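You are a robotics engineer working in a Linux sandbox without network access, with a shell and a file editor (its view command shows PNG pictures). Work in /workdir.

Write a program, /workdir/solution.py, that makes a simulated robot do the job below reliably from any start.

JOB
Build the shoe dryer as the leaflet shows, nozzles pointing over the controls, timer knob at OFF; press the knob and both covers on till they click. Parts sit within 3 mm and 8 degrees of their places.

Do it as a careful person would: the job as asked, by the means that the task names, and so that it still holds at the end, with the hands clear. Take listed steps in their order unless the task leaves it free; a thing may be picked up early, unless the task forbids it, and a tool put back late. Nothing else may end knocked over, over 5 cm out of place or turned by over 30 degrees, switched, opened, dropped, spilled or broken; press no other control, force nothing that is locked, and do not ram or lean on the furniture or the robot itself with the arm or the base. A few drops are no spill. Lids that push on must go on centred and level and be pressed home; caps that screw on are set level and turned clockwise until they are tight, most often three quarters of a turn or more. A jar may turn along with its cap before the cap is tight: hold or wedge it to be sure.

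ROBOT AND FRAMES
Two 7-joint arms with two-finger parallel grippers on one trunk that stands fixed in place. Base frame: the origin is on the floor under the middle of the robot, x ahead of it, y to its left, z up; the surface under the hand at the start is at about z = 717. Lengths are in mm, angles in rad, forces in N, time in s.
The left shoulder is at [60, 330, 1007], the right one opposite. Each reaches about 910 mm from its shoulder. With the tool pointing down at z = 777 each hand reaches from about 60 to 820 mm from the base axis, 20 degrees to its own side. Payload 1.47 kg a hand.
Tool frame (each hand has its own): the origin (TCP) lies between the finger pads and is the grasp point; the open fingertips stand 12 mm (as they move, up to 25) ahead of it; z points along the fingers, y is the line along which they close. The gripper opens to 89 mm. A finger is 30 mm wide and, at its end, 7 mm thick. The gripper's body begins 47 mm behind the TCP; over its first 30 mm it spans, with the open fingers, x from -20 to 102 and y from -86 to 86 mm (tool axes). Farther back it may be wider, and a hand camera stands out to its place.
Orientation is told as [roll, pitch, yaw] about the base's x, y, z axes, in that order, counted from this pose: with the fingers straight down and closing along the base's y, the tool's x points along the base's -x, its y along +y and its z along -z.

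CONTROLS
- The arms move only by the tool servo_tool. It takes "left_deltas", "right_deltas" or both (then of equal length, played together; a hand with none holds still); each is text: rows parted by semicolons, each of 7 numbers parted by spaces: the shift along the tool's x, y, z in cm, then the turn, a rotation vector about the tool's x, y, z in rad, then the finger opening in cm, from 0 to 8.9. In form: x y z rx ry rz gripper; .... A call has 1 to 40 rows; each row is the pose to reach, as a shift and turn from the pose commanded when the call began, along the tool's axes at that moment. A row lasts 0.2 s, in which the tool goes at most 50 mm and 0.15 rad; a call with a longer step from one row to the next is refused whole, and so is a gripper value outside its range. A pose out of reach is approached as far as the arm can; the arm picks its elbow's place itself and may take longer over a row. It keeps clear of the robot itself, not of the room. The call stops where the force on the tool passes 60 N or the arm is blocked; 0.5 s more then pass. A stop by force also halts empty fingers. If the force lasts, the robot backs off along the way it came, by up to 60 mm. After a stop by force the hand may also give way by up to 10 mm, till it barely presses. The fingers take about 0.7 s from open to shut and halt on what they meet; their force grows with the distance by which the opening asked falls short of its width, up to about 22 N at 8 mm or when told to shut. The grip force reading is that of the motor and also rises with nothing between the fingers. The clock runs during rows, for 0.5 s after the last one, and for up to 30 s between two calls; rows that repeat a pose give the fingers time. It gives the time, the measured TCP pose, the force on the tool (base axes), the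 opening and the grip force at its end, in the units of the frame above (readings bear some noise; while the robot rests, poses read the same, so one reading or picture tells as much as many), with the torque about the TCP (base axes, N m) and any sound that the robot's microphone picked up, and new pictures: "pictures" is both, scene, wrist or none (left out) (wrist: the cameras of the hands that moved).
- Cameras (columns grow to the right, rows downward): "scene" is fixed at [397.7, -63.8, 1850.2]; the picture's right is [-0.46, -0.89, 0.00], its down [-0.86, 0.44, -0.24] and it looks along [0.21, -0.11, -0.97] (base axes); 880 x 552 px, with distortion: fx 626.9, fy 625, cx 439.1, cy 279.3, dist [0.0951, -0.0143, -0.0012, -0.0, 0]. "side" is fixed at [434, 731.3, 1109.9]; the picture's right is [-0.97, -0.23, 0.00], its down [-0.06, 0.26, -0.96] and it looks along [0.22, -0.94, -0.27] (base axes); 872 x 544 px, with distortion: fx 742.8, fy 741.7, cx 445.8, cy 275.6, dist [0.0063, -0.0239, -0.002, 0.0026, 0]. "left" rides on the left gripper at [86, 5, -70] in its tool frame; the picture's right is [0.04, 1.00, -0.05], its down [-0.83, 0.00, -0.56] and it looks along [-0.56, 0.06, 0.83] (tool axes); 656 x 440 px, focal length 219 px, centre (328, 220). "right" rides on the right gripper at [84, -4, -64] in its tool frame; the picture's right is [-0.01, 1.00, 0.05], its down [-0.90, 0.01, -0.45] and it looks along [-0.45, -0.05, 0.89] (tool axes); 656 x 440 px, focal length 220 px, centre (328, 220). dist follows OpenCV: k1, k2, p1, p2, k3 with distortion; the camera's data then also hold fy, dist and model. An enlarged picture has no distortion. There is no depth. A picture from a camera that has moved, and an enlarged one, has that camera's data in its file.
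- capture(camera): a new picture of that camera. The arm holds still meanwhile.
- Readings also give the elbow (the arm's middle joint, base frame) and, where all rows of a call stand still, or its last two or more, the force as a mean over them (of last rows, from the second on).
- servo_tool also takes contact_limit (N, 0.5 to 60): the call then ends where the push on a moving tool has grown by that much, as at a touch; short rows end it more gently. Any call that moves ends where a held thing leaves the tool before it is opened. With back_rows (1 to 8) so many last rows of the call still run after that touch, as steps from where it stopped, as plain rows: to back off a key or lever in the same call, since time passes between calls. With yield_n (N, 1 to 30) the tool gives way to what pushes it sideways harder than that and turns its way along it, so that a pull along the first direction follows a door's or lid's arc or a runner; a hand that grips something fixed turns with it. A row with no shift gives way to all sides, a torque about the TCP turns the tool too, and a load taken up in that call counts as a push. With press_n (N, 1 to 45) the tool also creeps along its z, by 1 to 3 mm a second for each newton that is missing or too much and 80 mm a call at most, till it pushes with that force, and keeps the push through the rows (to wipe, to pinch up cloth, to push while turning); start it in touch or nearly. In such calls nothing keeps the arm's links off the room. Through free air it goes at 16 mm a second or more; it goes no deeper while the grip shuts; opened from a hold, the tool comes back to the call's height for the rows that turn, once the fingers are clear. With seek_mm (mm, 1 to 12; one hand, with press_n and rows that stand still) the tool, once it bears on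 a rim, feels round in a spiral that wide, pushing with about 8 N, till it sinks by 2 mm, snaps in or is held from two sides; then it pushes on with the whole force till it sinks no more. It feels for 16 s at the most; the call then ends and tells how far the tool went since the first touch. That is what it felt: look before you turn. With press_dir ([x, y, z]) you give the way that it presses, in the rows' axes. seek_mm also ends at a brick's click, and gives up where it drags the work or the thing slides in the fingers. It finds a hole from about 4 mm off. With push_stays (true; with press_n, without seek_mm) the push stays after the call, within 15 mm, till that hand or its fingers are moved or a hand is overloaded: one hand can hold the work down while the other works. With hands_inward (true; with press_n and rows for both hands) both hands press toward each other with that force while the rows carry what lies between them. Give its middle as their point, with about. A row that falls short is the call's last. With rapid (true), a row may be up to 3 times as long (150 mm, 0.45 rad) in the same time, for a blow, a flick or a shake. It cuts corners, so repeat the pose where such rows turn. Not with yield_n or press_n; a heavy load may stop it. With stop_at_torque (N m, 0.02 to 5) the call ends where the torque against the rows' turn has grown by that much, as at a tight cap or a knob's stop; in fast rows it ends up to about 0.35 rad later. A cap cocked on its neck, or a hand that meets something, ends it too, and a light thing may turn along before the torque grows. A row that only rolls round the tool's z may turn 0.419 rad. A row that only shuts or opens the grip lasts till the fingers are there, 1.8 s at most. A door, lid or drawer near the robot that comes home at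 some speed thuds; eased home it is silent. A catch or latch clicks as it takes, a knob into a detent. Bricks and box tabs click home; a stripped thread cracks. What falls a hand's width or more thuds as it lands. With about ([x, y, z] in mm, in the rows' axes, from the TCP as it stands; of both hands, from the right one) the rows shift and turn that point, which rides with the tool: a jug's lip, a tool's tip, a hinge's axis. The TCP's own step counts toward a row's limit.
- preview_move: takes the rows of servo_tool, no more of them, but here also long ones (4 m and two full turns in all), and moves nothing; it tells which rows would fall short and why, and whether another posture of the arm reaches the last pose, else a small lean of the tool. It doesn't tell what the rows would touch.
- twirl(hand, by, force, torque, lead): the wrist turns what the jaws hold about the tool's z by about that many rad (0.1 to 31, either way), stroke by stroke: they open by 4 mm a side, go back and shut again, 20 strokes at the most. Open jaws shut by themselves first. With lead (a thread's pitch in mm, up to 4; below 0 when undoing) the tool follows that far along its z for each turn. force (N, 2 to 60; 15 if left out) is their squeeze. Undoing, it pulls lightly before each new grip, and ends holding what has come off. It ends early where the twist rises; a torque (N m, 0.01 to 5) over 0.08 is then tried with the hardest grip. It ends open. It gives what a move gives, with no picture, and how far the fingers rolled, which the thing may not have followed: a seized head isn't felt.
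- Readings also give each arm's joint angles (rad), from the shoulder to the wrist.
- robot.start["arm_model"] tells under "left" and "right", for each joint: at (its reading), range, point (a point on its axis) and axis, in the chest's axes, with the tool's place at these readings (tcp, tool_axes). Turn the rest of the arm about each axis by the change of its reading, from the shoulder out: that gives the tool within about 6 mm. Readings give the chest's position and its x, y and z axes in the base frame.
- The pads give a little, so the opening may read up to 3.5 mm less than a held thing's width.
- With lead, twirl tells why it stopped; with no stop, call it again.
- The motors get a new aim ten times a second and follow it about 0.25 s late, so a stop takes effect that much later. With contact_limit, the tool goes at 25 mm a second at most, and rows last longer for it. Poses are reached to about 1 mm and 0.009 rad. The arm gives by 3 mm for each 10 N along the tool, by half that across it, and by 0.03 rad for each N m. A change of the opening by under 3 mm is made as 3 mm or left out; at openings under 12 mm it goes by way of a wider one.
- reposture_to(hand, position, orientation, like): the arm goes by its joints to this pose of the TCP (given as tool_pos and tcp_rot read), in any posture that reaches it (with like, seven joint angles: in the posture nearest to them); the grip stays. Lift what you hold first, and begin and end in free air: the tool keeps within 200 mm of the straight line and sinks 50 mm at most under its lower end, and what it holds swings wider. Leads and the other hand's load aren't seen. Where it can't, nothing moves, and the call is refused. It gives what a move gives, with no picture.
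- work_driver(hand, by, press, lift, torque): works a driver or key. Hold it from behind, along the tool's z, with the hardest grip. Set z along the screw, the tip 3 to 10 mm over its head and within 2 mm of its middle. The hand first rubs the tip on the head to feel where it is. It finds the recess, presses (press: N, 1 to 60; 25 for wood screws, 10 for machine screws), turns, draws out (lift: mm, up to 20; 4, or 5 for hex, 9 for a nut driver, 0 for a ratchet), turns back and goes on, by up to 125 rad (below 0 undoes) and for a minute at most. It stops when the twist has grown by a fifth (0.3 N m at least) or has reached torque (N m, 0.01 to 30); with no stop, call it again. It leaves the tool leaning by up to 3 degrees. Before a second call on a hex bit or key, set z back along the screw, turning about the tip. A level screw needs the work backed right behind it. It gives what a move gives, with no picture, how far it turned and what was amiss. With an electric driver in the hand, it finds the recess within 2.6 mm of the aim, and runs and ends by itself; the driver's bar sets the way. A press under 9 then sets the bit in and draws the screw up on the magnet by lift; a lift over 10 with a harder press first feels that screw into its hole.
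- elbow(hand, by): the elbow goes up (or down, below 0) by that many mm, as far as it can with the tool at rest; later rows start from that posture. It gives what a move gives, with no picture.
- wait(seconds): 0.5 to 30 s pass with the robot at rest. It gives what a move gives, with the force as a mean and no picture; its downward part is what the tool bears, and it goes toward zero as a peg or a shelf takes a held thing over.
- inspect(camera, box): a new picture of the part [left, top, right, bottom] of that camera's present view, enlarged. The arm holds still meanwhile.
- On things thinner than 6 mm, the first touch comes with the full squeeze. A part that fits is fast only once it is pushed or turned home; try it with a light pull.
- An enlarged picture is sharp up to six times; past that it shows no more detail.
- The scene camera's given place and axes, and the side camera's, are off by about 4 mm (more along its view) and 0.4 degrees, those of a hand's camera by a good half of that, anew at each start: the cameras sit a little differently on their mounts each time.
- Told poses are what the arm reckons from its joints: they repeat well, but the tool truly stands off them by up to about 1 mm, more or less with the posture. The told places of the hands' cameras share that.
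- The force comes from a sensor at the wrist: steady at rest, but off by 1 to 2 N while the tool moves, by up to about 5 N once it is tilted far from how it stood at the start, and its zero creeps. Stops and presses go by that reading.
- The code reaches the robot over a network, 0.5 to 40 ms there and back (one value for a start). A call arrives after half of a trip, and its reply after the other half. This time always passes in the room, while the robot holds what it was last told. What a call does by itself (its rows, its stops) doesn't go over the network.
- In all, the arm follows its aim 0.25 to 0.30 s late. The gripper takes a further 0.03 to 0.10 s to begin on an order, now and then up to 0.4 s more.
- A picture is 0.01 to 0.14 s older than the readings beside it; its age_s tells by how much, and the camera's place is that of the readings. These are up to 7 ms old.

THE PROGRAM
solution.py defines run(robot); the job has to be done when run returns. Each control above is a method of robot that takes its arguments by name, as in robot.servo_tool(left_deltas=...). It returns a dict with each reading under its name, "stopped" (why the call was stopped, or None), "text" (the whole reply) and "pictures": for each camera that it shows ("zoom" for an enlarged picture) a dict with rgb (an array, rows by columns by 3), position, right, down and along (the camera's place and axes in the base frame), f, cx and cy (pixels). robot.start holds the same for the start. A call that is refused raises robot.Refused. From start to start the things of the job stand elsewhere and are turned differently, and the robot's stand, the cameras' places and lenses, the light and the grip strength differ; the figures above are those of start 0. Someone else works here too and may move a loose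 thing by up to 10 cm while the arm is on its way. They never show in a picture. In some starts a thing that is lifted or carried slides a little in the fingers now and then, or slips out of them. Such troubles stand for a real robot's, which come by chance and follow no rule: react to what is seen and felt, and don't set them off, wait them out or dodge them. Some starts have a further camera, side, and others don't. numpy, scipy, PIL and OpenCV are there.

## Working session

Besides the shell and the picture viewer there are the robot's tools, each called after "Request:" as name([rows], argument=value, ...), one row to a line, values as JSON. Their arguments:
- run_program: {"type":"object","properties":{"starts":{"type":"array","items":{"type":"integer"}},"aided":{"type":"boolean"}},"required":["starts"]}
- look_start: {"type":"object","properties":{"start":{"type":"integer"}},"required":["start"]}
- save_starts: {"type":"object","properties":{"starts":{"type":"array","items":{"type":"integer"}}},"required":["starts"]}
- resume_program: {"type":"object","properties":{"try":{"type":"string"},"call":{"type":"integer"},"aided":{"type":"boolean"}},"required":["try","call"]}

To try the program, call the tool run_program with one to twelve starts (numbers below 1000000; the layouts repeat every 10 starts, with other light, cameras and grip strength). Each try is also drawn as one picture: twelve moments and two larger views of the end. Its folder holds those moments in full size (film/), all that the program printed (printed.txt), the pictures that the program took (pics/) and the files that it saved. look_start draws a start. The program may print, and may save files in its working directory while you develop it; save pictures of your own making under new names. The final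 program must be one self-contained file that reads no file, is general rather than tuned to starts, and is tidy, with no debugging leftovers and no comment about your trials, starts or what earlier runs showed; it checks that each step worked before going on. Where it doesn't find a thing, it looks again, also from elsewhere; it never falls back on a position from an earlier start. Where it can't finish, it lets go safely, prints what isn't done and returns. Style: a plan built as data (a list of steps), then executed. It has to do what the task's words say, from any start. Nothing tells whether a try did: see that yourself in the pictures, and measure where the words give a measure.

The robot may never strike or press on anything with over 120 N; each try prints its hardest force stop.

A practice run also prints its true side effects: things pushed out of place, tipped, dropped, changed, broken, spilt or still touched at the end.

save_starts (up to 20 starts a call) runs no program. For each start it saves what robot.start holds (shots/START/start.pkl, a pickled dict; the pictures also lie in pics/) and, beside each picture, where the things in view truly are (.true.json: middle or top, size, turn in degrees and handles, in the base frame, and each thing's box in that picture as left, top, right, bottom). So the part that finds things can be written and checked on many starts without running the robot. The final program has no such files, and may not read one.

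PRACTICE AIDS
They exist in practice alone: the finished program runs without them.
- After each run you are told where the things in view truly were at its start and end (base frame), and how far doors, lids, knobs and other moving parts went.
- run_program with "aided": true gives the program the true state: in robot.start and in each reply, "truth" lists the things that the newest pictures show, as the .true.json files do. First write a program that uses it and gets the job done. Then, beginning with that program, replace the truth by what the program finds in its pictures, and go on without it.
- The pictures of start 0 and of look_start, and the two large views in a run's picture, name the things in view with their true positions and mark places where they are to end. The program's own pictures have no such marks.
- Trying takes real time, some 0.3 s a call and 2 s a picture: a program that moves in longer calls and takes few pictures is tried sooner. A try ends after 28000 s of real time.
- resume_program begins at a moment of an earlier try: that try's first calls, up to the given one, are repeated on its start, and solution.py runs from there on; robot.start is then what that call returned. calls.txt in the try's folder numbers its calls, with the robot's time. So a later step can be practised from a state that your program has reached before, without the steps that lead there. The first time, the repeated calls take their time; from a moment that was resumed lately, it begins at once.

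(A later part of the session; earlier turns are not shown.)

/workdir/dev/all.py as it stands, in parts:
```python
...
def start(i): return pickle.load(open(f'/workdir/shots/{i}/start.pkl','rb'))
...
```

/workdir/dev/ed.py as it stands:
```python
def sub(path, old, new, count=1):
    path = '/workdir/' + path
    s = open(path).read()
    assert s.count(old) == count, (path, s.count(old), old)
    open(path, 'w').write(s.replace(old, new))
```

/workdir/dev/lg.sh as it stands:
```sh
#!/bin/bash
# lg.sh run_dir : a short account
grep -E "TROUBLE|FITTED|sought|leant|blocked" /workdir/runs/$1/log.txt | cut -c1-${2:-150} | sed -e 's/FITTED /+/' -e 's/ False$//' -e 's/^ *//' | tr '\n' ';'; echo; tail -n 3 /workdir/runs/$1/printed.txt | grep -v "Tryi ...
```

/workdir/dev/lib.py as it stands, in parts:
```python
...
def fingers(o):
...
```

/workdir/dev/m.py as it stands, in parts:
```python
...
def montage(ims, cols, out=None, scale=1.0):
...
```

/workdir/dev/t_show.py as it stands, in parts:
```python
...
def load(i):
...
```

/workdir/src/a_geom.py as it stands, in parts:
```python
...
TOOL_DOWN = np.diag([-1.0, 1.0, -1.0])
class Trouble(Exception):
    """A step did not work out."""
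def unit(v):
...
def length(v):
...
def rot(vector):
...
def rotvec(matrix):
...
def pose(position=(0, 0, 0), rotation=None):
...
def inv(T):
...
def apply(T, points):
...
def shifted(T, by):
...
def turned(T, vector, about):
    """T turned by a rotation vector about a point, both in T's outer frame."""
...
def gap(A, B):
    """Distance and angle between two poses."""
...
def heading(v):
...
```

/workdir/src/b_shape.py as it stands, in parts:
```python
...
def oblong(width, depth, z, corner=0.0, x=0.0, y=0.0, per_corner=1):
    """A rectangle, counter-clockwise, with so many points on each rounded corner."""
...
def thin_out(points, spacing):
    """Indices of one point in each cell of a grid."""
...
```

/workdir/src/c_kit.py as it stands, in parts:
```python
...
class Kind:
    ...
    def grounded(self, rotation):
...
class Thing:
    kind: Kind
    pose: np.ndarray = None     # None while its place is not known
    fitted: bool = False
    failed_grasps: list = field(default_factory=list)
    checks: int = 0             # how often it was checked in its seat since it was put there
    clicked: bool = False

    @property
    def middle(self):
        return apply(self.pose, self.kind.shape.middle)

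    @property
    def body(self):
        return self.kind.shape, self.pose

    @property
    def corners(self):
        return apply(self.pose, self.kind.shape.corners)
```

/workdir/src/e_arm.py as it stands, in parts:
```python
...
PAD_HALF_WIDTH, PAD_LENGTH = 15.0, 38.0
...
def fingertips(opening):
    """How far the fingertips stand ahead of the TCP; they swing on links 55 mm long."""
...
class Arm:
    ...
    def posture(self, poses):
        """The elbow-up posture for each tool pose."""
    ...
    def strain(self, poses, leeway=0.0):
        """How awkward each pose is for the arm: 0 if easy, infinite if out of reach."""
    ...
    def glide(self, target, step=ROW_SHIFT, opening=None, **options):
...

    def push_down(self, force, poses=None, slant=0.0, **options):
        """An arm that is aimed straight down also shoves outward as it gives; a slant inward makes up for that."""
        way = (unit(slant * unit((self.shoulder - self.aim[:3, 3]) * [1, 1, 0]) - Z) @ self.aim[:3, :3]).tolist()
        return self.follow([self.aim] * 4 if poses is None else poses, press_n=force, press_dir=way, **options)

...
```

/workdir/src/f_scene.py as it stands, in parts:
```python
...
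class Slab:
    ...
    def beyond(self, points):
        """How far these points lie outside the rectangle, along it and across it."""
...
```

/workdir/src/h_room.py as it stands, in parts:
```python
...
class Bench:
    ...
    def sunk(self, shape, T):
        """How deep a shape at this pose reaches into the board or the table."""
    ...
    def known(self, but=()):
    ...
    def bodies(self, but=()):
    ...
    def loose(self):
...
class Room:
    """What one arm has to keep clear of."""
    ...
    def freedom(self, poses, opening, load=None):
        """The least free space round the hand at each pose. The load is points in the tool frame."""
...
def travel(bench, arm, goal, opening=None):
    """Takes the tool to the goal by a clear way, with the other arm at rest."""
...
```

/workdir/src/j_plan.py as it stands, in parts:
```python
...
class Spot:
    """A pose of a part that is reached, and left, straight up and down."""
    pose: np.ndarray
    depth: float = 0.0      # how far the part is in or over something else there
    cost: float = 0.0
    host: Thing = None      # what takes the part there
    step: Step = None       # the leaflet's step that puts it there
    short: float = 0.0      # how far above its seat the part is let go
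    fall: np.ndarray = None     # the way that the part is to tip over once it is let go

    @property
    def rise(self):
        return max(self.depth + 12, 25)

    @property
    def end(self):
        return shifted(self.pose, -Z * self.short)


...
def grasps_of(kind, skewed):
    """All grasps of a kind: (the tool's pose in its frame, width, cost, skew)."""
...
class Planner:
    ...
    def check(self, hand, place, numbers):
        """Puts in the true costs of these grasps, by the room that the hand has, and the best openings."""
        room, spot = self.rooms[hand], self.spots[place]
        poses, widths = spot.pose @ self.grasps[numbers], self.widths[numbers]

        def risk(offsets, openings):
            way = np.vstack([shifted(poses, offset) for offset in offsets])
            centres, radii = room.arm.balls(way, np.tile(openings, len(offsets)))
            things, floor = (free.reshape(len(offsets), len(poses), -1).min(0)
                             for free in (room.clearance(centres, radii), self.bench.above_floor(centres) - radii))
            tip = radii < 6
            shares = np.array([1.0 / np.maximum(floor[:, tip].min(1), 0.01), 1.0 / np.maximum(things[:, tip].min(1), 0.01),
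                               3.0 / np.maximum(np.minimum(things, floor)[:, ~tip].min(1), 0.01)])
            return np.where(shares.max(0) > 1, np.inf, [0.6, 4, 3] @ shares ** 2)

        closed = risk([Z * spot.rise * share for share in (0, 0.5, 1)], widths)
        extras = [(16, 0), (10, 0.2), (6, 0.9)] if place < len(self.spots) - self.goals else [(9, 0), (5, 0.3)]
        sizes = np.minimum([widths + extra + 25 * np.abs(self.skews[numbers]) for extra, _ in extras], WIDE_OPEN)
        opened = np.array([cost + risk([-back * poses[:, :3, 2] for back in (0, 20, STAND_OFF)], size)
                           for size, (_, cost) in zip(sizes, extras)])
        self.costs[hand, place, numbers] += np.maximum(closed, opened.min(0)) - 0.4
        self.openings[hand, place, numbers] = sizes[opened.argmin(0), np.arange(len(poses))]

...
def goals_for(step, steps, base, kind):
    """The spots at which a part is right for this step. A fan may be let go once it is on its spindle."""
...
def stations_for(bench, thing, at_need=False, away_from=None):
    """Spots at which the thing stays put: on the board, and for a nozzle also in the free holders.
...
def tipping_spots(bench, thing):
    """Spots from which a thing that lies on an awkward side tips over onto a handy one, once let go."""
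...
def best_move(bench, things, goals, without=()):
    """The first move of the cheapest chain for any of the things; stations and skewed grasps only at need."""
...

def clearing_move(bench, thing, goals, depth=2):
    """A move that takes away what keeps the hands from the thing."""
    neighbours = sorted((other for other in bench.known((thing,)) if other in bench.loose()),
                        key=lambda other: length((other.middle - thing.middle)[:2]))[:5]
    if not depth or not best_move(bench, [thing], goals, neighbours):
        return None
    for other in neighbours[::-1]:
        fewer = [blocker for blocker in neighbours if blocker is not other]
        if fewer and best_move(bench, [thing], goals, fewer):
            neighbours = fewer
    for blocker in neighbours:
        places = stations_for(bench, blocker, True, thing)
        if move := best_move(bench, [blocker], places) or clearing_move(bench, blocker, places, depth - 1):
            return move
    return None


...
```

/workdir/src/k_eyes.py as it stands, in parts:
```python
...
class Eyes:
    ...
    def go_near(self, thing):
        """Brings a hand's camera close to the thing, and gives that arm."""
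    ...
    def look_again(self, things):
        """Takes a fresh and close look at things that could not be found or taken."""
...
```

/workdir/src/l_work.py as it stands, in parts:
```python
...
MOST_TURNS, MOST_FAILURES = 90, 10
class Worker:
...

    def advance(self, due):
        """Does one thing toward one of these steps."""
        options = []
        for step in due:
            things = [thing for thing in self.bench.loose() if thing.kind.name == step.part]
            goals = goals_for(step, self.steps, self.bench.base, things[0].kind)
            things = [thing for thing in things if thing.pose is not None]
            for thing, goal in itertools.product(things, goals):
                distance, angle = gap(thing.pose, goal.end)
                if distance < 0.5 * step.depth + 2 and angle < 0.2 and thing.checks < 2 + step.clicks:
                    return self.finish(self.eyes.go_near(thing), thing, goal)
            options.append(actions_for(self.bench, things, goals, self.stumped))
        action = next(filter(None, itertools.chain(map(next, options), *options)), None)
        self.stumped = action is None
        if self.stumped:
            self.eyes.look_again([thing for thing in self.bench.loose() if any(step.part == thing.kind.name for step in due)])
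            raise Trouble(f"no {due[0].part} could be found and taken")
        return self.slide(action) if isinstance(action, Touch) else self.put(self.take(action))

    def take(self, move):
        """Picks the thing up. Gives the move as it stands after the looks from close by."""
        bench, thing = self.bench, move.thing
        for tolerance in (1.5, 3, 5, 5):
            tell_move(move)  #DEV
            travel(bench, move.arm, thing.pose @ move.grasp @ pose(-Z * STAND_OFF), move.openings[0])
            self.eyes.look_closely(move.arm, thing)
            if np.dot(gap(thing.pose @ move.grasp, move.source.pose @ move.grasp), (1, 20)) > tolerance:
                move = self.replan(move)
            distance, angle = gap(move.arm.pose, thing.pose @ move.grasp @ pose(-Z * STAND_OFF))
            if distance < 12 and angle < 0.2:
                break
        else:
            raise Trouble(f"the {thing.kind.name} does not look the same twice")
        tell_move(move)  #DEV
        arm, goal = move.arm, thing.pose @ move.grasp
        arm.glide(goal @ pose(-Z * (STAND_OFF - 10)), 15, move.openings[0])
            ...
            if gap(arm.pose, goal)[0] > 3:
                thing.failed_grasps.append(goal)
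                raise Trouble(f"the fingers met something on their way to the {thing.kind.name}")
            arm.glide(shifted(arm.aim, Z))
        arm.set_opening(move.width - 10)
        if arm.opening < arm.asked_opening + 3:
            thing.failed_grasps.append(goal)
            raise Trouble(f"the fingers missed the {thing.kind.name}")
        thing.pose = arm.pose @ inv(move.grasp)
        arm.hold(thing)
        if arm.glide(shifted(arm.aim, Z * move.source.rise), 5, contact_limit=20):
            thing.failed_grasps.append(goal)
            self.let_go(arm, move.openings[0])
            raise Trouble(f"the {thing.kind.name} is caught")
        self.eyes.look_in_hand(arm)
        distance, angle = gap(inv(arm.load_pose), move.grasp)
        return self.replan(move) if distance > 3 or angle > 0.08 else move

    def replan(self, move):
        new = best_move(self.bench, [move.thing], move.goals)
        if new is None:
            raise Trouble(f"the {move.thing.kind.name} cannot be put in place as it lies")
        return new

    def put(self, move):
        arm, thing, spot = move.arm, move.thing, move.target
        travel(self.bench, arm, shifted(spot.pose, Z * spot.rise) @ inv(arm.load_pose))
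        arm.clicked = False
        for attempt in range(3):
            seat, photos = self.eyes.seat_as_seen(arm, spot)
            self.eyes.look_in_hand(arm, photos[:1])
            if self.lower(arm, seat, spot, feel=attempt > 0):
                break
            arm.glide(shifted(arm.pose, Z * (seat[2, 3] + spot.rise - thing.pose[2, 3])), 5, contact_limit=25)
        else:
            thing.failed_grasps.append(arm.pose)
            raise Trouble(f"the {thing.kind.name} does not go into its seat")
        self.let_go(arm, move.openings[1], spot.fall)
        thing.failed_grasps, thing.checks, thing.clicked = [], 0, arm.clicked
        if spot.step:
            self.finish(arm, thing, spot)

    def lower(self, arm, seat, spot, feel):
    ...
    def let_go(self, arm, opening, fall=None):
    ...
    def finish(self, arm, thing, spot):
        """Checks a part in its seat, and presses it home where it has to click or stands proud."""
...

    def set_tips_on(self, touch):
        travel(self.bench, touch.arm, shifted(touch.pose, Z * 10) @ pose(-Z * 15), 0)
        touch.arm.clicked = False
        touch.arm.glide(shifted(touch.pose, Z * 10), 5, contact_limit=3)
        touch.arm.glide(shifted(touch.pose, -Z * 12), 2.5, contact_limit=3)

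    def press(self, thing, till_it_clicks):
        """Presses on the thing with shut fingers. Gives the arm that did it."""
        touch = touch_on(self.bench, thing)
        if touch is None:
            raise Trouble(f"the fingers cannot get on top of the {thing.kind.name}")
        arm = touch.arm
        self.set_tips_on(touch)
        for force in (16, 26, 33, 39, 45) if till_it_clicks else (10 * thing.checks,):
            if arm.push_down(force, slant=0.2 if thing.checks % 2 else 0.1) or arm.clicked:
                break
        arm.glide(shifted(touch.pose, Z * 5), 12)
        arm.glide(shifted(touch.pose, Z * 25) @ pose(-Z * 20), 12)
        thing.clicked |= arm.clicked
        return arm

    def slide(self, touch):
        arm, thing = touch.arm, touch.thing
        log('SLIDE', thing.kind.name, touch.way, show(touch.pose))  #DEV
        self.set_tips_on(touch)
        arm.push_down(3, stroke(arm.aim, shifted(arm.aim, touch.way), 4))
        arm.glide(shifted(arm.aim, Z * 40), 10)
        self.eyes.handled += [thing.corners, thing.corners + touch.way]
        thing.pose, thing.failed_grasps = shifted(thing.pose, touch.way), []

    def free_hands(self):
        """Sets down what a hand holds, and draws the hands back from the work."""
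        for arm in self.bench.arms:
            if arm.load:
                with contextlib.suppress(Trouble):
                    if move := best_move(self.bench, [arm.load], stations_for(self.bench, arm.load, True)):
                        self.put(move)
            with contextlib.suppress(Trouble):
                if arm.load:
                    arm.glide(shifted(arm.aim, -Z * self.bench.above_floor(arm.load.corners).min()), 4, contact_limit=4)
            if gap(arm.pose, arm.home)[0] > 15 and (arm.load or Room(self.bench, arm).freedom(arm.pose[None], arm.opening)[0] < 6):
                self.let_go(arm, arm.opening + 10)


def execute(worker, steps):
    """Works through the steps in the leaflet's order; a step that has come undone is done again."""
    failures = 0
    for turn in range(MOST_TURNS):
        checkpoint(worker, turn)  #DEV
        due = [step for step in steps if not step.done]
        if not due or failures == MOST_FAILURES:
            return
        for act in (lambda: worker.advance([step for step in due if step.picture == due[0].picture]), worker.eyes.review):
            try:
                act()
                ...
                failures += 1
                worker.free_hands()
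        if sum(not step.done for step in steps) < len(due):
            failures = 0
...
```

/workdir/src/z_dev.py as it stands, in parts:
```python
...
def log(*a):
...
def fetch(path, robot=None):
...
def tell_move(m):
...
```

```bash
cd /workdir && ls runs/020_start27 runs/020_start27/film | head -60; ls shots/47 shots/47/pics; cat dev/m.py
```

```text
runs/020_start27:
calls.txt
film
film.png
log.txt
ov
pics
printed.txt
solution.py
x_pad_2_a.jpg
x_pad_2_b.jpg
x_pad_4_a.jpg
x_pad_4_b.jpg
x_shutX_2_a.jpg
x_shutX_2_b.jpg
x_shutX_4_a.jpg
x_shutX_4_b.jpg
x_shutY_2_a.jpg
x_shutY_2_b.jpg
x_shutY_4_a.jpg
x_shutY_4_b.jpg

runs/020_start27/film:
00_958s.png
01_994s.png
02_994s.png
03_1031s.png
04_1058s.png
05_1058s.png
06_1091s.png
07_1091s.png
08_1129s.png
09_1158s.png
10_1158s.png
11_1158s.png
shots/47:
pics
start.pkl

shots/47/pics:
000_left.json
000_left.png
000_left.true.json
000_right.json
000_right.png
000_right.true.json
000_scene.json
000_scene.png
000_scene.true.json
000_side.json
000_side.png
000_side.true.json
import sys, cv2, numpy as np
def montage(ims, cols, out=None, scale=1.0):
    ims=[cv2.imread(i) if isinstance(i,str) else i for i in ims]
    ims=[cv2.resize(i,None,fx=scale,fy=scale,interpolation=cv2.INTER_AREA if scale<1 else cv2.INTER_CUBIC) if scale!=1 else i for i in ims]
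    h=max(i.shape[0] for i in ims); w=max(i.shape[1] for i in ims)
    rows=(len(ims)+cols-1)//cols
    M=np.zeros((rows*h,cols*w,3),np.uint8)
    for k,i in enumerate(ims):
        if i.ndim==2: i=cv2.cvtColor(i,cv2.COLOR_GRAY2BGR)
        M[k//cols*h:k//cols*h+i.shape[0],k%cols*w:k%cols*w+i.shape[1]]=i
    if out: cv2.imwrite(out,M)
    return M
if __name__=='__main__':
    montage(sys.argv[4:],int(sys.argv[2]),sys.argv[1],float(sys.argv[3]))
```

```bash
cd /workdir && python3 - <<'E'
import json,glob,numpy as np,pickle
for s in [7,17,37,47,57,67,77,87,2,12,5,15]:
    fs=sorted(glob.glob(f'shots/{s}/pics/*scene.true.json'))
    t=json.load(open(fs[0]))
    th=t['things'] if isinstance(t,dict) else t
    st=pickle.load(open(f'shots/{s}/start.pkl','rb'))
    sh=[np.array(st['arm_model'][h]['point'][1])+st['chest position'] for h in ('left','right')]
    out=[]
    for x in th:
        if 'centre' in x:
            d=min(np.linalg.norm((np.array(x['centre'])-q)[:2]) for q in sh)
            if d>780: out.append((x['name'],int(d),np.round(x['centre']).tolist(),x.get('yaw'),x.get('tilt')))
    print(s,np.round(sh[1]),out)
E
```

```text
7 [  60. -330. 1007.] [('toe nozzle', 870, [885.0, -52.0, 744.0], 14.0, 60)]
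17 [  60. -330. 1007.] [('toe nozzle', 869, [884.0, -51.0, 744.0], 14.0, 60)]
37 [  60. -330. 1007.] [('toe nozzle', 870, [886.0, -56.0, 744.0], 14.0, 60)]
47 [  60. -330. 1007.] [('toe nozzle', 895, [908.0, -42.0, 739.0], -8.0, 55)]
57 [  60. -330. 1007.] [('toe nozzle', 870, [885.0, -53.0, 744.0], 14.0, 60)]
67 [  60. -330. 1007.] [('toe nozzle', 869, [885.0, -54.0, 744.0], 14.0, 60)]
77 [  60. -330. 1007.] [('toe nozzle', 870, [883.0, -47.0, 744.0], 14.0, 60)]
87 [  60. -330. 1007.] [('toe nozzle', 870, [885.0, -53.0, 744.0], 14.0, 60)]
2 [  60. -330. 1007.] [('short air tube', 844, [902.0, -268.0, 758.0], -72.0, 0), ('toe nozzle', 851, [908.0, -412.0, 725.0], 51.0, 66)]
12 [  60. -330. 1007.] [('short air tube', 844, [902.0, -268.0, 758.0], -72.0, 0), ('toe nozzle', 865, [919.0, -433.0, 725.0], 15.0, 66)]
5 [  60. -330. 1007.] [('toe nozzle', 854, [890.0, -125.0, 728.0], 110.0, 66), ('toe nozzle', 783, [784.0, -31.0, 733.0], 32.0, 60)]
15 [  60. -330. 1007.] [('toe nozzle', 867, [902.0, -121.0, 728.0], 110.0, 66), ('toe nozzle', 781, [784.0, -36.0, 735.0], 37.0, 61)]
```

View /workdir/shots/47/pics/000_scene.png

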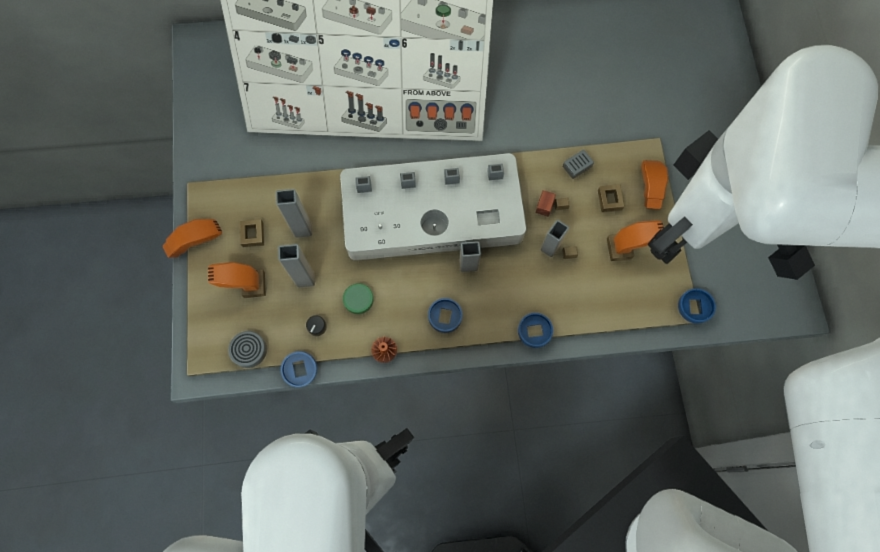

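```bash
cd /workdir && python3 dev/m.py v/a.png 2 0.8 runs/020_start27/x_pad_4_a.jpg runs/020_start27/x_pad_4_b.jpg runs/020_start27/x_shutY_4_a.jpg runs/020_start27/x_shutY_4_b.jpg; grep -E "EXP|RESULT|close" runs/020_start27/log.txt | cut -c1-260
```

```text
   5   close nozzle 0.94 262.66 0.39 [0.03 0.4  0.1 ] [873.1  -8.9 743.7] yaw 14.2 tilt 60.7 1 TRUE off [-1.2  0.3  2.3] yaw 14.0 tilt 60
   5 EXP pad 4 12 [882.24 -45.54 773.63] [24.53] [0.19] [8.84]
  24 RESULT [-11.34  -3.92  -0.  ] TRUE off [ 1.8  1.3 -0.7] yaw 14.0 tilt 61
  42   close nozzle 0.94 262.80 0.39 [ 1.14 -0.11 -0.04] [869.2 -10.4 743.5] yaw 15.4 tilt 60.8 5 TRUE off [-1.4 -0.   2.1] yaw 15.0 tilt 60
  42 EXP shutX 4 12 [879.07 -46.9  773.44] [12.25] [0.29] [14.]
  64 RESULT [-11.34  -3.92  -0.  ] TRUE off [ 1.6 -0.   0.1] yaw 15.0 tilt 60
  83   close nozzle 0.95 260.66 0.40 [ 3.05  1.47 -0.23] [872.2  -8.9 743.3] yaw 14.6 tilt 60.6 10 TRUE off [-0.9  0.3  2. ] yaw 15.0 tilt 60
  83 EXP shutY 4 12 [881.57 -45.51 773.53] [4.33] [0.37] [14.]
  99 RESULT [-11.34  -3.93  -0.  ] TRUE off [ 2.1  1.3 -0.8] yaw 15.0 tilt 61
 114   close nozzle 0.94 262.67 0.40 [ 1.09 -0.01 -0.08] [868.4 -10.6 743.4] yaw 15.6 tilt 60.8 13 TRUE off [-0.9 -0.3  1.9] yaw 16.0 tilt 60
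 114 EXP shutX 2 12 [878.48 -47.13 773.45] [12.88] [0.29] [14.]
 135 RESULT [-11.34  -3.92  -0.  ] TRUE off [ 0.1 -0.3  2.1] yaw 16.0 tilt 60
 150   close nozzle 0.94 262.76 0.39 [ 1.17 -0.45 -0.2 ] [866.6 -11.3 743.3] yaw 16.1 tilt 60.7 16 TRUE off [-0.5 -0.8  1.9] yaw 16.0 tilt 60
 150 EXP pad 2 30 [876.85 -47.64 773.52] [30.22] [0.16] [8.74]
 172 RESULT [-28.35  -9.8   -0.  ] TRUE off [-7.5 -1.8  2.2] yaw 14.0 tilt 60
 189   close nozzle 0.95 265.47 0.39 [ 1.09 -0.17 -0.22] [874.9  -9.5 743.3] yaw 14.3 tilt 60.7 19 TRUE off [-0.4 -0.3  1.9] yaw 14.0 tilt 60
 189 EXP shutY 2 30 [884.04 -46.15 773.52] [2.22] [0.4] [14.]
 209 RESULT [-28.36  -9.77  -0.  ] TRUE off [-1.4  1.7  2.2] yaw 14.0 tilt 60
```

View /workdir/v/a.png

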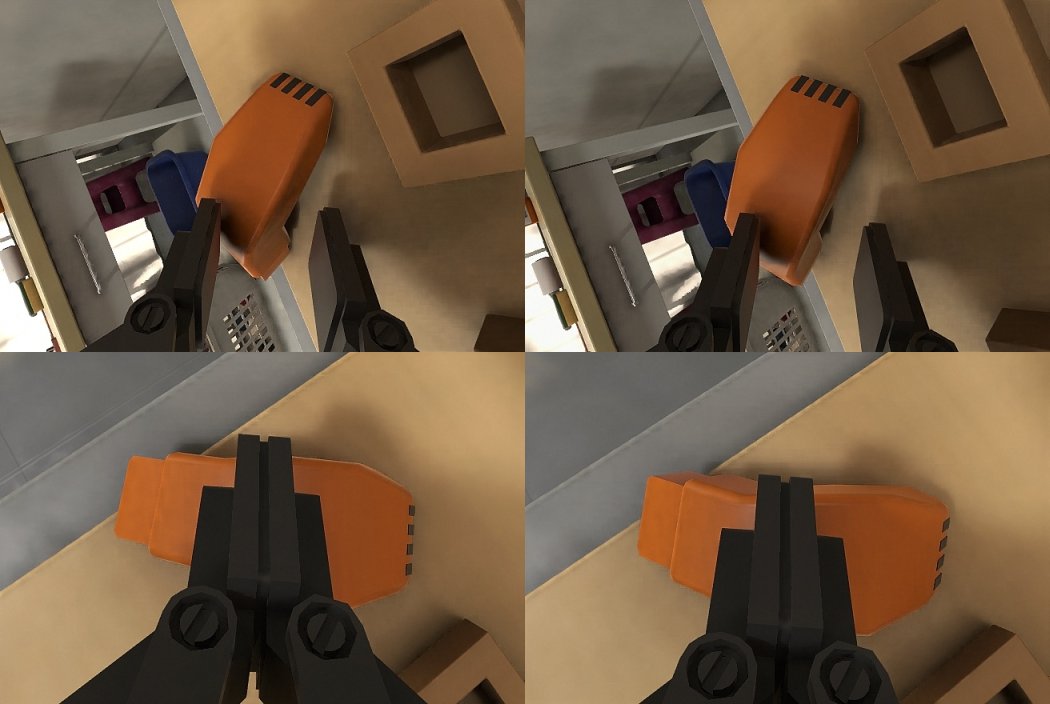

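```bash
cd /workdir && python3 - <<'E'
import cv2,sys
sys.path.insert(0,'dev')
from m import montage
montage([cv2.imread(f'shots/{s}/pics/000_scene.png')[0:440,100:800] for s in (2,12,5,7)],2,'v/a.png')
E
for r in 016_start12 017_start22 017_start25; do dev/lg.sh $r | cut -c1-900; grep -E "MOVE (nozzle|short)" runs/$r/log.txt | grep -E "from \[ *(8[5-9]|9)" | cut -c1-220; done
```

```text
174 +cedar block;213 +fan wheel;247 +air filter;295 +timer knob True;341 +cedar cover True;386 +intake cover True;454 TROUBLE the drip cup does not look the same twice;546 +drip cup;582 +drip cup;631 +drip cup;671 +drip cup;740 +short tube;753 TROUBLE the short tube is not where it was seen;807 +long tube;847 +long tube;889 TROUBLE no short tube can be found and taken;932 TROUBLE no short tube can be found and taken;972 TROUBLE no short tube can be found and taken;1015 TROUBLE no short tube can be found and taken;1055 TROUBLE no short tube can be found and taken;1092 TROUBLE no short tube can be found and taken;1134 TROUBLE no short tube can be found and taken;1169 TROUBLE no short tube can be found and taken;1201 TROUBLE no short tube can be found and taken;1232 TROUBLE no short tube can be found and taken;
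Not fitted: short tube, nozzle, nozzle, nozzle, nozzle.
 748 MOVE short tube right cost 8.34 lean 39>40 w 27.68 open [44. 44.] tips [ 0.  -7.5 53. ] from [ 901.3 -267.9  721.2] yaw 107.9 tilt 0.1 to board [606.6  83.5 721.2] yaw 54.9 tilt 0.0 short 0.00
203 +cedar block;244 +fan wheel;277 +air filter;337 +timer knob True;380 +cedar cover True;429 +intake cover True;468 +drip cup;508 +drip cup;545 +drip cup;580 +drip cup;649 +short tube;730 +short tube;775 +long tube;815 +long tube;911 +nozzle;1028 +nozzle;1147 +nozzle;1262 +nozzle;
The shoe dryer is built.
 657 MOVE short tube right cost 8.34 lean 39>40 w 27.70 open [44. 44.] tips [ 0.  -7.5 53.1] from [ 901.7 -267.6  721.9] yaw 108.0 tilt 0.1 to board [605.2  85.7 721.9] yaw 54.9 tilt 0.0 short 0.00
 661 MOVE short tube right cost 8.34 lean 39>40 w 27.70 open [44. 44.] tips [ 0.  -7.5 53.1] from [ 901.7 -267.6  721.9] yaw 108.0 tilt 0.1 to board [605.2  85.7 721.9] yaw 54.9 tilt 0.0 short 0.00
1155 MOVE nozzle right cost 12.20 lean 36>39 w 27.70 open [44. 44.] tips [ 0.  -1.1 19.3] from [ 867.8 -382.1  729.1] yaw 59.5 tilt 63.5 to board [ 661.  -234.8  728. ] yaw -170.1 tilt 60.8 short 0.00
1161 MOVE nozzle right cost 11.93 lean 32>39 w 27.70 open [44. 44.] tips [ 0.  -1.1 19.3] from [ 867.6 -381.5  730.2] yaw 58.5 tilt 67.9 to board [612.1  46.  728. ] yaw -170.1 tilt 60.8 short 0.00
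224 +cedar block;282 +fan wheel;319 +air filter;385 +timer knob True;454 +cedar cover True;511 +intake cover True;558 +drip cup;594 +drip cup;641 +drip cup;716 +drip cup;766 +short tube;810 +short tube;875 +long tube;914 +long tube;999 +nozzle;1143 +nozzle;1299 +nozzle;1552 +nozzle;
The shoe dryer is built.
```

View /workdir/v/a.png

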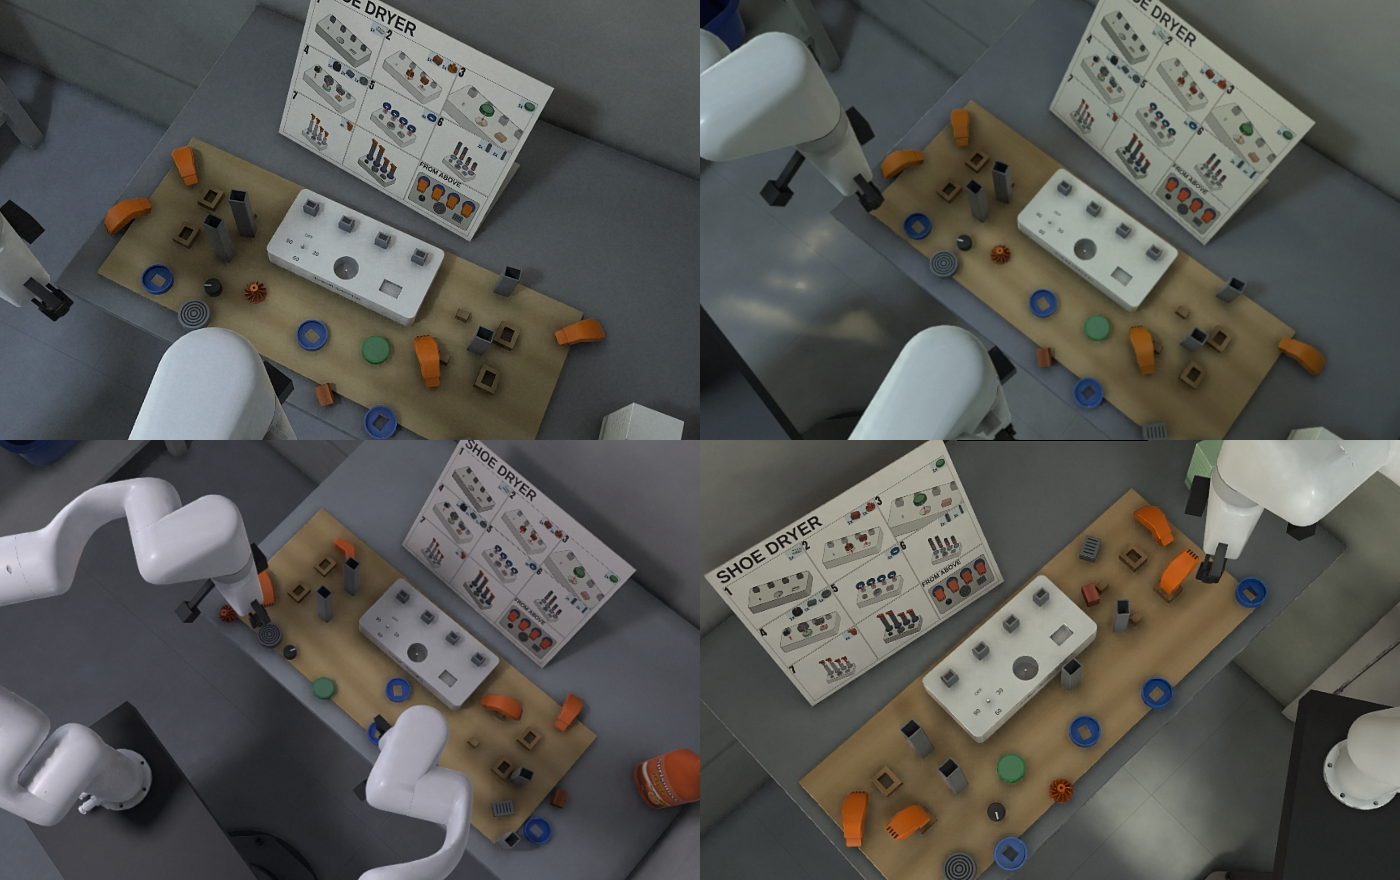

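```bash
cd /workdir && cp -r src bak/src_07 && python3 - <<'E'
exec(open('/workdir/dev/ed.py').read())
s=open('src/j_plan.py').read()
i=s.index('def clearing_move(')
s=s[:i]+'''def clearing_move(bench, thing, plan, depth=2):
    """A move that takes away a neighbour of the thing which spoils the plan. The plan takes the things to leave out."""
    neighbours = sorted((other for other in bench.known((thing,)) if other in bench.loose()),
                        key=lambda other: length((other.middle - thing.middle)[:2]))[:5]
    if not depth or not neighbours or not plan(neighbours):
        return None
    for other in neighbours[::-1]:
        fewer = [blocker for blocker in neighbours if blocker is not other]
        if fewer and plan(fewer):
            neighbours = fewer
    for blocker in neighbours:
        away = functools.partial(best_move, bench, [blocker], stations_for(bench, blocker, True, thing))
        if move := away(()) or clearing_move(bench, blocker, away, depth - 1):
            return move
    return None


def spare_reach(bench, kind, T):
    """How much farther an arm could stretch at the nearest grasp of a part at this pose."""
    tools = T @ np.array([grasp for grasp, *_ in grasps_of(kind, False)])
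    return max(arm.posture(tools[tools[:, 2, 2] < -0.7])["slack"].max(initial=-200) for arm in bench.arms)


def dragged(thing, at, way):
    """The poses through which a thing goes on a level top while its point is pushed along the way."""
    (shape, T), poses = thing.body, []
    for share in np.arange(8) / 8:
        lever = (at + share * way - apply(T, shape.weight_at)) * [1, 1, 0]
        turn = np.cross(lever, way / 8) / (lever @ lever + 0.5 * shape.radius ** 2)
        poses.append(T := shifted(turned(T, turn, at + share * way), way / 8))
    return poses


def raking_spots(bench, thing, rake, without):
    """Spots behind a thing from which a rake pushes it to where it is nearer or has more room, never off the board."""
    shape, start = thing.body
    others = cKDTree(np.vstack([apply(T, other.cloud) for other, T in bench.bodies((thing, *without))] + [bench.clutter]))
    own, prong = (cloud[thin_out(cloud, 6.0)] for cloud in (shape.cloud, rake.shape.cloud))

    def room(points):
        return np.minimum(others.query(points, distance_upper_bound=40)[0], 40)

    def worth(T):
        return room(apply(T, own)).mean() + min(spare_reach(bench, thing.kind, T), 70) - 2 * bench.sunk(shape, T)

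    def is_safe(T):
        return (np.all(bench.board.beyond(apply(T, shape.middle)) <= np.maximum(bench.board.beyond(thing.middle) + 5, -15))
                and room(apply(T, own)).min() > min(room(apply(start, own)).min(), 5) - 1.5)

    pushes, least = [], worth(start) + 3
    for angle, distance, aside in itertools.product(np.arange(24) * np.pi / 12, (25, 45, 70), (0, -25, 25)):
        at, way = apply(start, shape.weight_at) + rot(Z * angle)[:, 1] * aside, rot(Z * angle)[:, 0] * distance
        poses = dragged(thing, at, way)
        if length((apply(start, own) - at)[:, :2]).min() < 6 and all(map(is_safe, poses)):
            pushes.append((worth(poses[-1]) - 0.05 * distance - least, at, way))
    inward = heading(min((arm.shoulder - thing.middle for arm in bench.arms), key=length))
    body, spots = cKDTree(apply(start, shape.cloud)), []
    for (gain, at, way), tilt, yaw in itertools.product(pushes, (0.3, 0.6, 0.9), (np.pi / 2, -np.pi / 2)):
        if gain > 0:
            T = pose(at * [1, 1, 0] + Z * bench.board.z) @ rake.grounded(rot(Z * inward) @ rot(Y * tilt) @ rot(Z * yaw))
            T = shifted(T, Z * 3 + (at - T[:3, 3] - T[:3, 2] * (at - T[:3, 3])[2] / T[2, 2]))
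            while body.query(apply(T, prong), distance_upper_bound=7)[0].min() < 7:
                T = shifted(T, -2 * unit(way))
            spot = Spot(T, thing.corners[:, 2].max() - bench.board.z, 100 / gain + 2 * tilt, short=3, drag=way + 7 * unit(way))
            if min(room(apply(T, prong) + offset).min() for offset in spot.offsets) > 6:
                spots.append(spot)
    return sorted(spots, key=lambda spot: spot.cost)[:60]


def raking_move(bench, thing, without):
    """A move in which a long tube serves as a rake for the thing."""
    rakes = [other for other in bench.known((thing,)) if other.kind.name == "long tube"]
    rakes = [rake for rake in rakes if not rake.fitted] or rakes
    return rakes and best_move(bench, rakes, raking_spots(bench, thing, rakes[0].kind, without), without)


def is_out_of_reach(bench, thing):
    return spare_reach(bench, thing.kind, thing.pose) < 20 and not best_move(
        bench, [thing], stations_for(bench, thing), [other for other in bench.loose() if other is not thing])


def remedies(bench, thing, goals):
    """Moves that make a thing easier to take to the goals, the most direct first; None for each that cannot be made."""
    direct, tipping = (functools.partial(best_move, bench, [thing], spots) for spots in (goals, tipping_spots(bench, thing)))
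    raking = functools.partial(raking_move, bench, thing)
    yield tipping(())
    yield clearing_move(bench, thing, direct) or clearing_move(bench, thing, tipping)
    yield raking(()) or clearing_move(bench, thing, raking)


def touch_on(bench, thing):
    """The easiest way to lay an edge of the shut fingertips level on the thing's top: the arm and the tool's pose."""
    cloud = apply(thing.pose, thing.kind.shape.skin)
    crown = cloud[cloud[:, 2] > cloud[:, 2].max() - 2]
    top = crown.mean(0) if thing.kind.name == "nozzle" else np.r_[thing.middle[:2], crown[:, 2].mean()]
    tips, found = oblong(2 * PAD_HALF_WIDTH, 14, fingertips(0)), []
    for axis, lean, yaw in itertools.product((X, Y), 0.15 * np.arange(-6, 7), np.arange(24) * np.pi / 12):
        R = rot(Z * yaw) @ TOOL_DOWN @ rot(axis * lean)
        corners = tips @ R.T
        found.append((pose(top - corners[corners[:, 2] < corners[:, 2].min() + 0.1].mean(0), R), abs(lean)))
    poses, leans = map(np.array, zip(*found))
    costs = np.array([2 * arm.strain(poses, 1.0) + arm.strain(shifted(poses, Z * 10), 1.0)
                      + 3 * leans + length(arm.shoulder - top) / 40
                      + 0.3 * length(rotvec(poses[:, :3, :3] @ arm.pose[:3, :3].T)) for arm in bench.arms])
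    rooms = [Room(bench, arm, (thing,)) for arm in bench.arms]
    for hand, k in zip(*np.unravel_index(np.argsort(costs, None)[:np.isfinite(costs).sum()], costs.shape)):
        if rooms[hand].freedom(np.array([shifted(poses[k], Z * up) for up in (8, 25)]), 0).min() > 6:
            return bench.arms[hand], poses[k]
    raise Trouble(f"the fingers cannot get on top of the {thing.kind.name}")
'''
open('src/j_plan.py','w').write(s)
sub('src/j_plan.py','''    fall: np.ndarray = None     # the way that the part is to tip over once it is let go
''','''    fall: np.ndarray = None     # the way that the part is to tip over once it is let go
    drag: np.ndarray = None     # the way that the part is drawn along as a rake, and not let go
''')
sub('src/j_plan.py','''    @property
    def end(self):''','''    @property
    def offsets(self):
        """Places, from the spot, that the part passes through."""
        down = [Z * self.rise * share for share in (0, 0.5, 1)]
        return down if self.drag is None else down + [self.drag * k / 4 for k in (1, 2, 3, 4)] + [self.drag + down[-1]]

    @property
    def end(self):''')
sub('src/j_plan.py','''closed = risk([Z * spot.rise * share for share in (0, 0.5, 1)], widths)''','''closed = risk(spot.offsets, widths)''')

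s=open('src/l_work.py').read()
i=s.index('    def set_tips_on('); j=s.index('    def free_hands(')
s=s[:i]+'''    def press(self, thing, till_it_clicks):
        """Presses on the thing with shut fingers. Gives the arm that did it."""
        arm, touch = touch_on(self.bench, thing)
        travel(self.bench, arm, shifted(touch, Z * 10) @ pose(-Z * 15), 0)
        arm.clicked = False
        arm.glide(shifted(touch, Z * 10), 5, contact_limit=3)
        arm.glide(shifted(touch, -Z * 12), 2.5, contact_limit=3)
        for force in (16, 26, 33, 39, 45) if till_it_clicks else (10 * thing.checks,):
            if arm.push_down(force, slant=0.2 if thing.checks % 2 else 0.1) or arm.clicked:
                break
        arm.glide(shifted(touch, Z * 5), 12)
        arm.glide(shifted(touch, Z * 25) @ pose(-Z * 20), 12)
        thing.clicked |= arm.clicked
        return arm

    def rake(self, arm, spot):
        """Draws the tube that the hand holds along, and then puts it away."""
        tube = arm.load
        arm.glide(shifted(arm.aim, spot.drag), 4, contact_limit=8)
        arm.glide(shifted(arm.aim, Z * spot.rise), 5)
        seats = [goal for step in due_steps(self.steps) if step.part == tube.kind.name
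                 for goal in goals_for(step, self.steps, self.bench.base, tube.kind)]
        self.put(self.plan(tube, seats or stations_for(self.bench, tube, True)))

'''+s[j:]
open('src/l_work.py','w').write(s)
s=open('src/l_work.py').read()
i=s.index('    def advance('); j=s.index('    def take(')
s=s[:i]+'''    def advance(self):
        """Does one thing toward one of the steps that are due."""
        bench, due, tasks = self.bench, due_steps(self.steps), []
        for step in due:
            things = [thing for thing in bench.loose() if thing.kind.name == step.part]
            goals = goals_for(step, self.steps, bench.base, things[0].kind)
            tasks.append(([thing for thing in things if thing.pose is not None], goals))
            for thing, goal in itertools.product(*tasks[-1]):
                distance, angle = gap(thing.pose, goal.end)
                if distance < 0.5 * step.depth + 2 and angle < 0.2 and thing.checks < 2 + step.clicks:
                    return self.finish(self.eyes.go_near(thing), thing, goal)
        move = next(filter(None, self.moves_for(due, tasks)), None)
        self.stumped = move is None
        if self.stumped:
            self.eyes.look_again([thing for thing in bench.loose() if any(step.part == thing.kind.name for step in due)])
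            raise Trouble(f"no {due[0].part} could be found and taken")
        return self.put(self.take(move))

    def moves_for(self, due, tasks):
        """Moves toward the tasks, (things, goals), the best first; None for each that cannot be made."""
        bench = self.bench
        if all(step.part == "long tube" for step in due):    # the last time that a rake lies at hand
            for thing in bench.known():
                if thing in bench.loose() and thing.rakings < 4 and is_out_of_reach(bench, thing):
                    thing.rakings += 1
                    yield from remedies(bench, thing, [])
        for things, goals in tasks:
            yield best_move(bench, things, goals)
        if self.stumped:
            goals_of = {thing: goals for things, goals in tasks[::-1] for thing in things}
            for moves in zip(*(remedies(bench, *task) for task in goals_of.items())):
                yield from moves

'''+s[j:]
open('src/l_work.py','w').write(s)
sub('src/l_work.py','''    def replan(self, move):
        new = best_move(self.bench, [move.thing], move.goals)
        if new is None:
            raise Trouble(f"the {move.thing.kind.name} cannot be put in place as it lies")
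        return new
''','''    def plan(self, thing, goals):
        move = best_move(self.bench, [thing], goals)
        if move is None:
            raise Trouble(f"the {thing.kind.name} cannot be put in place as it lies")
        return move
''')
sub('src/l_work.py','''                move = self.replan(move)''','''                move = self.plan(thing, move.goals)''')
sub('src/l_work.py','''return self.replan(move) if''','''return self.plan(thing, move.goals) if''')
sub('src/l_work.py','''        thing.pose = arm.pose @ inv(move.grasp)
''','''        thing.pose, thing.fitted = arm.pose @ inv(move.grasp), False
''')
sub('src/l_work.py','''        self.let_go(arm, move.openings[1], spot.fall)
''','''        if spot.drag is not None:
            return self.rake(arm, spot)
        self.let_go(arm, move.openings[1], spot.fall)
''')
sub('src/l_work.py','''        if spot.step:
            self.finish(arm, thing, spot)
''','''        return spot.step and self.finish(arm, thing, spot)
''')
sub('src/l_work.py','''        due = [step for step in steps if not step.done]
        if not due or failures == MOST_FAILURES:
            return
        for act in (lambda: worker.advance([step for step in due if step.picture == due[0].picture]), worker.eyes.review):''','''        done = sum(step.done for step in steps)
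        if done == len(steps) or failures >= MOST_FAILURES:
            return
        for act in (worker.advance, worker.eyes.review):''')
sub('src/l_work.py','''        if sum(not step.done for step in steps) < len(due):''','''        if sum(step.done for step in steps) > done:''')
sub('src/c_kit.py','''    clicked: bool = False
''','''    clicked: bool = False
    rakings: int = 0
''')
sub('src/e_arm.py','''    def push_down(self, force, poses=None, slant=0.0, **options):''','''    def push_down(self, force, slant=0.0, **options):''')
sub('src/e_arm.py','''[self.aim] * 4 if poses is None else poses,''','''[self.aim] * 4,''')
open('src/i_steps.py','a').write('''

def due_steps(steps):
    """The open steps of the first picture that has any."""
    first = min(step.picture for step in steps if not step.done)
    return [step for step in steps if step.picture == first and not step.done]
''')
E
cat > dev/t_rake.py <<'E'
exec(open('/workdir/dev/all.py').read())
w,=fetch(sys.argv[1]); b=w.bench; w.stumped=len(sys.argv)>2
print([s.part for s in due_steps(w.steps)])
for t in b.loose():
    if t.pose is not None: print(t.kind.name, t.middle.round(), round(spare_reach(b,t.kind,t.pose)))
class Done(Exception): pass
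def take(m):
    tell_move(m); print('drag', m.target.drag, 'cost', m.target.cost, 'slack', m.arm.posture((m.target.pose@m.grasp)[None])['slack']); raise Done
w.take=take
w.eyes.look_again=lambda t: None
try: w.advance()
except (Done,Trouble) as e: log('end',e)
E
grep "==== turn" runs/017_start27/log.txt | cut -c1-60 | sed -n 11,20p
```

```text
 628 ==== turn 10 call 504 done 9 missing ['peg', 'peg']
 671 ==== turn 11 call 544 done 10 missing ['peg', 'peg']
 720 ==== turn 12 call 584 done 11 missing ['peg', 'peg']
 752 ==== turn 13 call 618 done 12 missing ['peg', 'peg']
 791 ==== turn 14 call 650 done 13 missing ['peg']
 829 ==== turn 15 call 686 done 14 missing []
 864 ==== turn 16 call 721 done 15 missing []
 910 ==== turn 17 call 761 done 15 missing []
 954 ==== turn 18 call 802 done 16 missing []
 997 ==== turn 19 call 842 done 16 missing []
```

```bash
cd /workdir && (time python3 dev/t_rake.py runs/017_start27/ck/0618.pkl) 2>&1 | tail -15 & (cd /workdir; time python3 dev/t_rake.py runs/017_start27/ck/0901.pkl s) 2>&1 | tail -15; wait
```

```text
['nozzle']
nozzle [884. -51. 746.] -81
   4 MOVE long tube right cost 6.66 lean 19>39 w 23.67 open [40. 33.] tips [ -0.1   0.  132.3] from [ 786.5 -317.2  787. ] yaw 57.8 tilt 0.0 to board [ 921.7 -114.3  746.7] yaw -71.3 tilt 34.4 short 3
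drag [-54.45  54.45   0.  ] cost 2.2820338345001128 slack [42.24]
   4 end 

real	0m5.430s
user	0m5.138s
sys	0m0.116s
['long tube', 'long tube']
nozzle [ 438. -615.  776.] 249
nozzle [787. -60. 776.] 63
nozzle [ 500. -720.  746.] 250
nozzle [883. -51. 746.] -79
long tube [ 731. -149.  806.] 132
long tube [ 807. -197.  806.] 71
   6 MOVE long tube right cost 5.49 lean 20>37 w 29.74 open [46. 39.] tips [  0.   -0.2 131.3] from [ 731.4 -149.2  737. ] yaw 58.0 tilt 0.3 to board [ 916.  -114.   743.5] yaw 108.7 tilt 17.2 short 3
drag [-54.45  54.45   0.  ] cost 1.694215637490502 slack [27.64]
   6 end 

real	0m7.270s
user	0m6.875s
sys	0m0.156s
```

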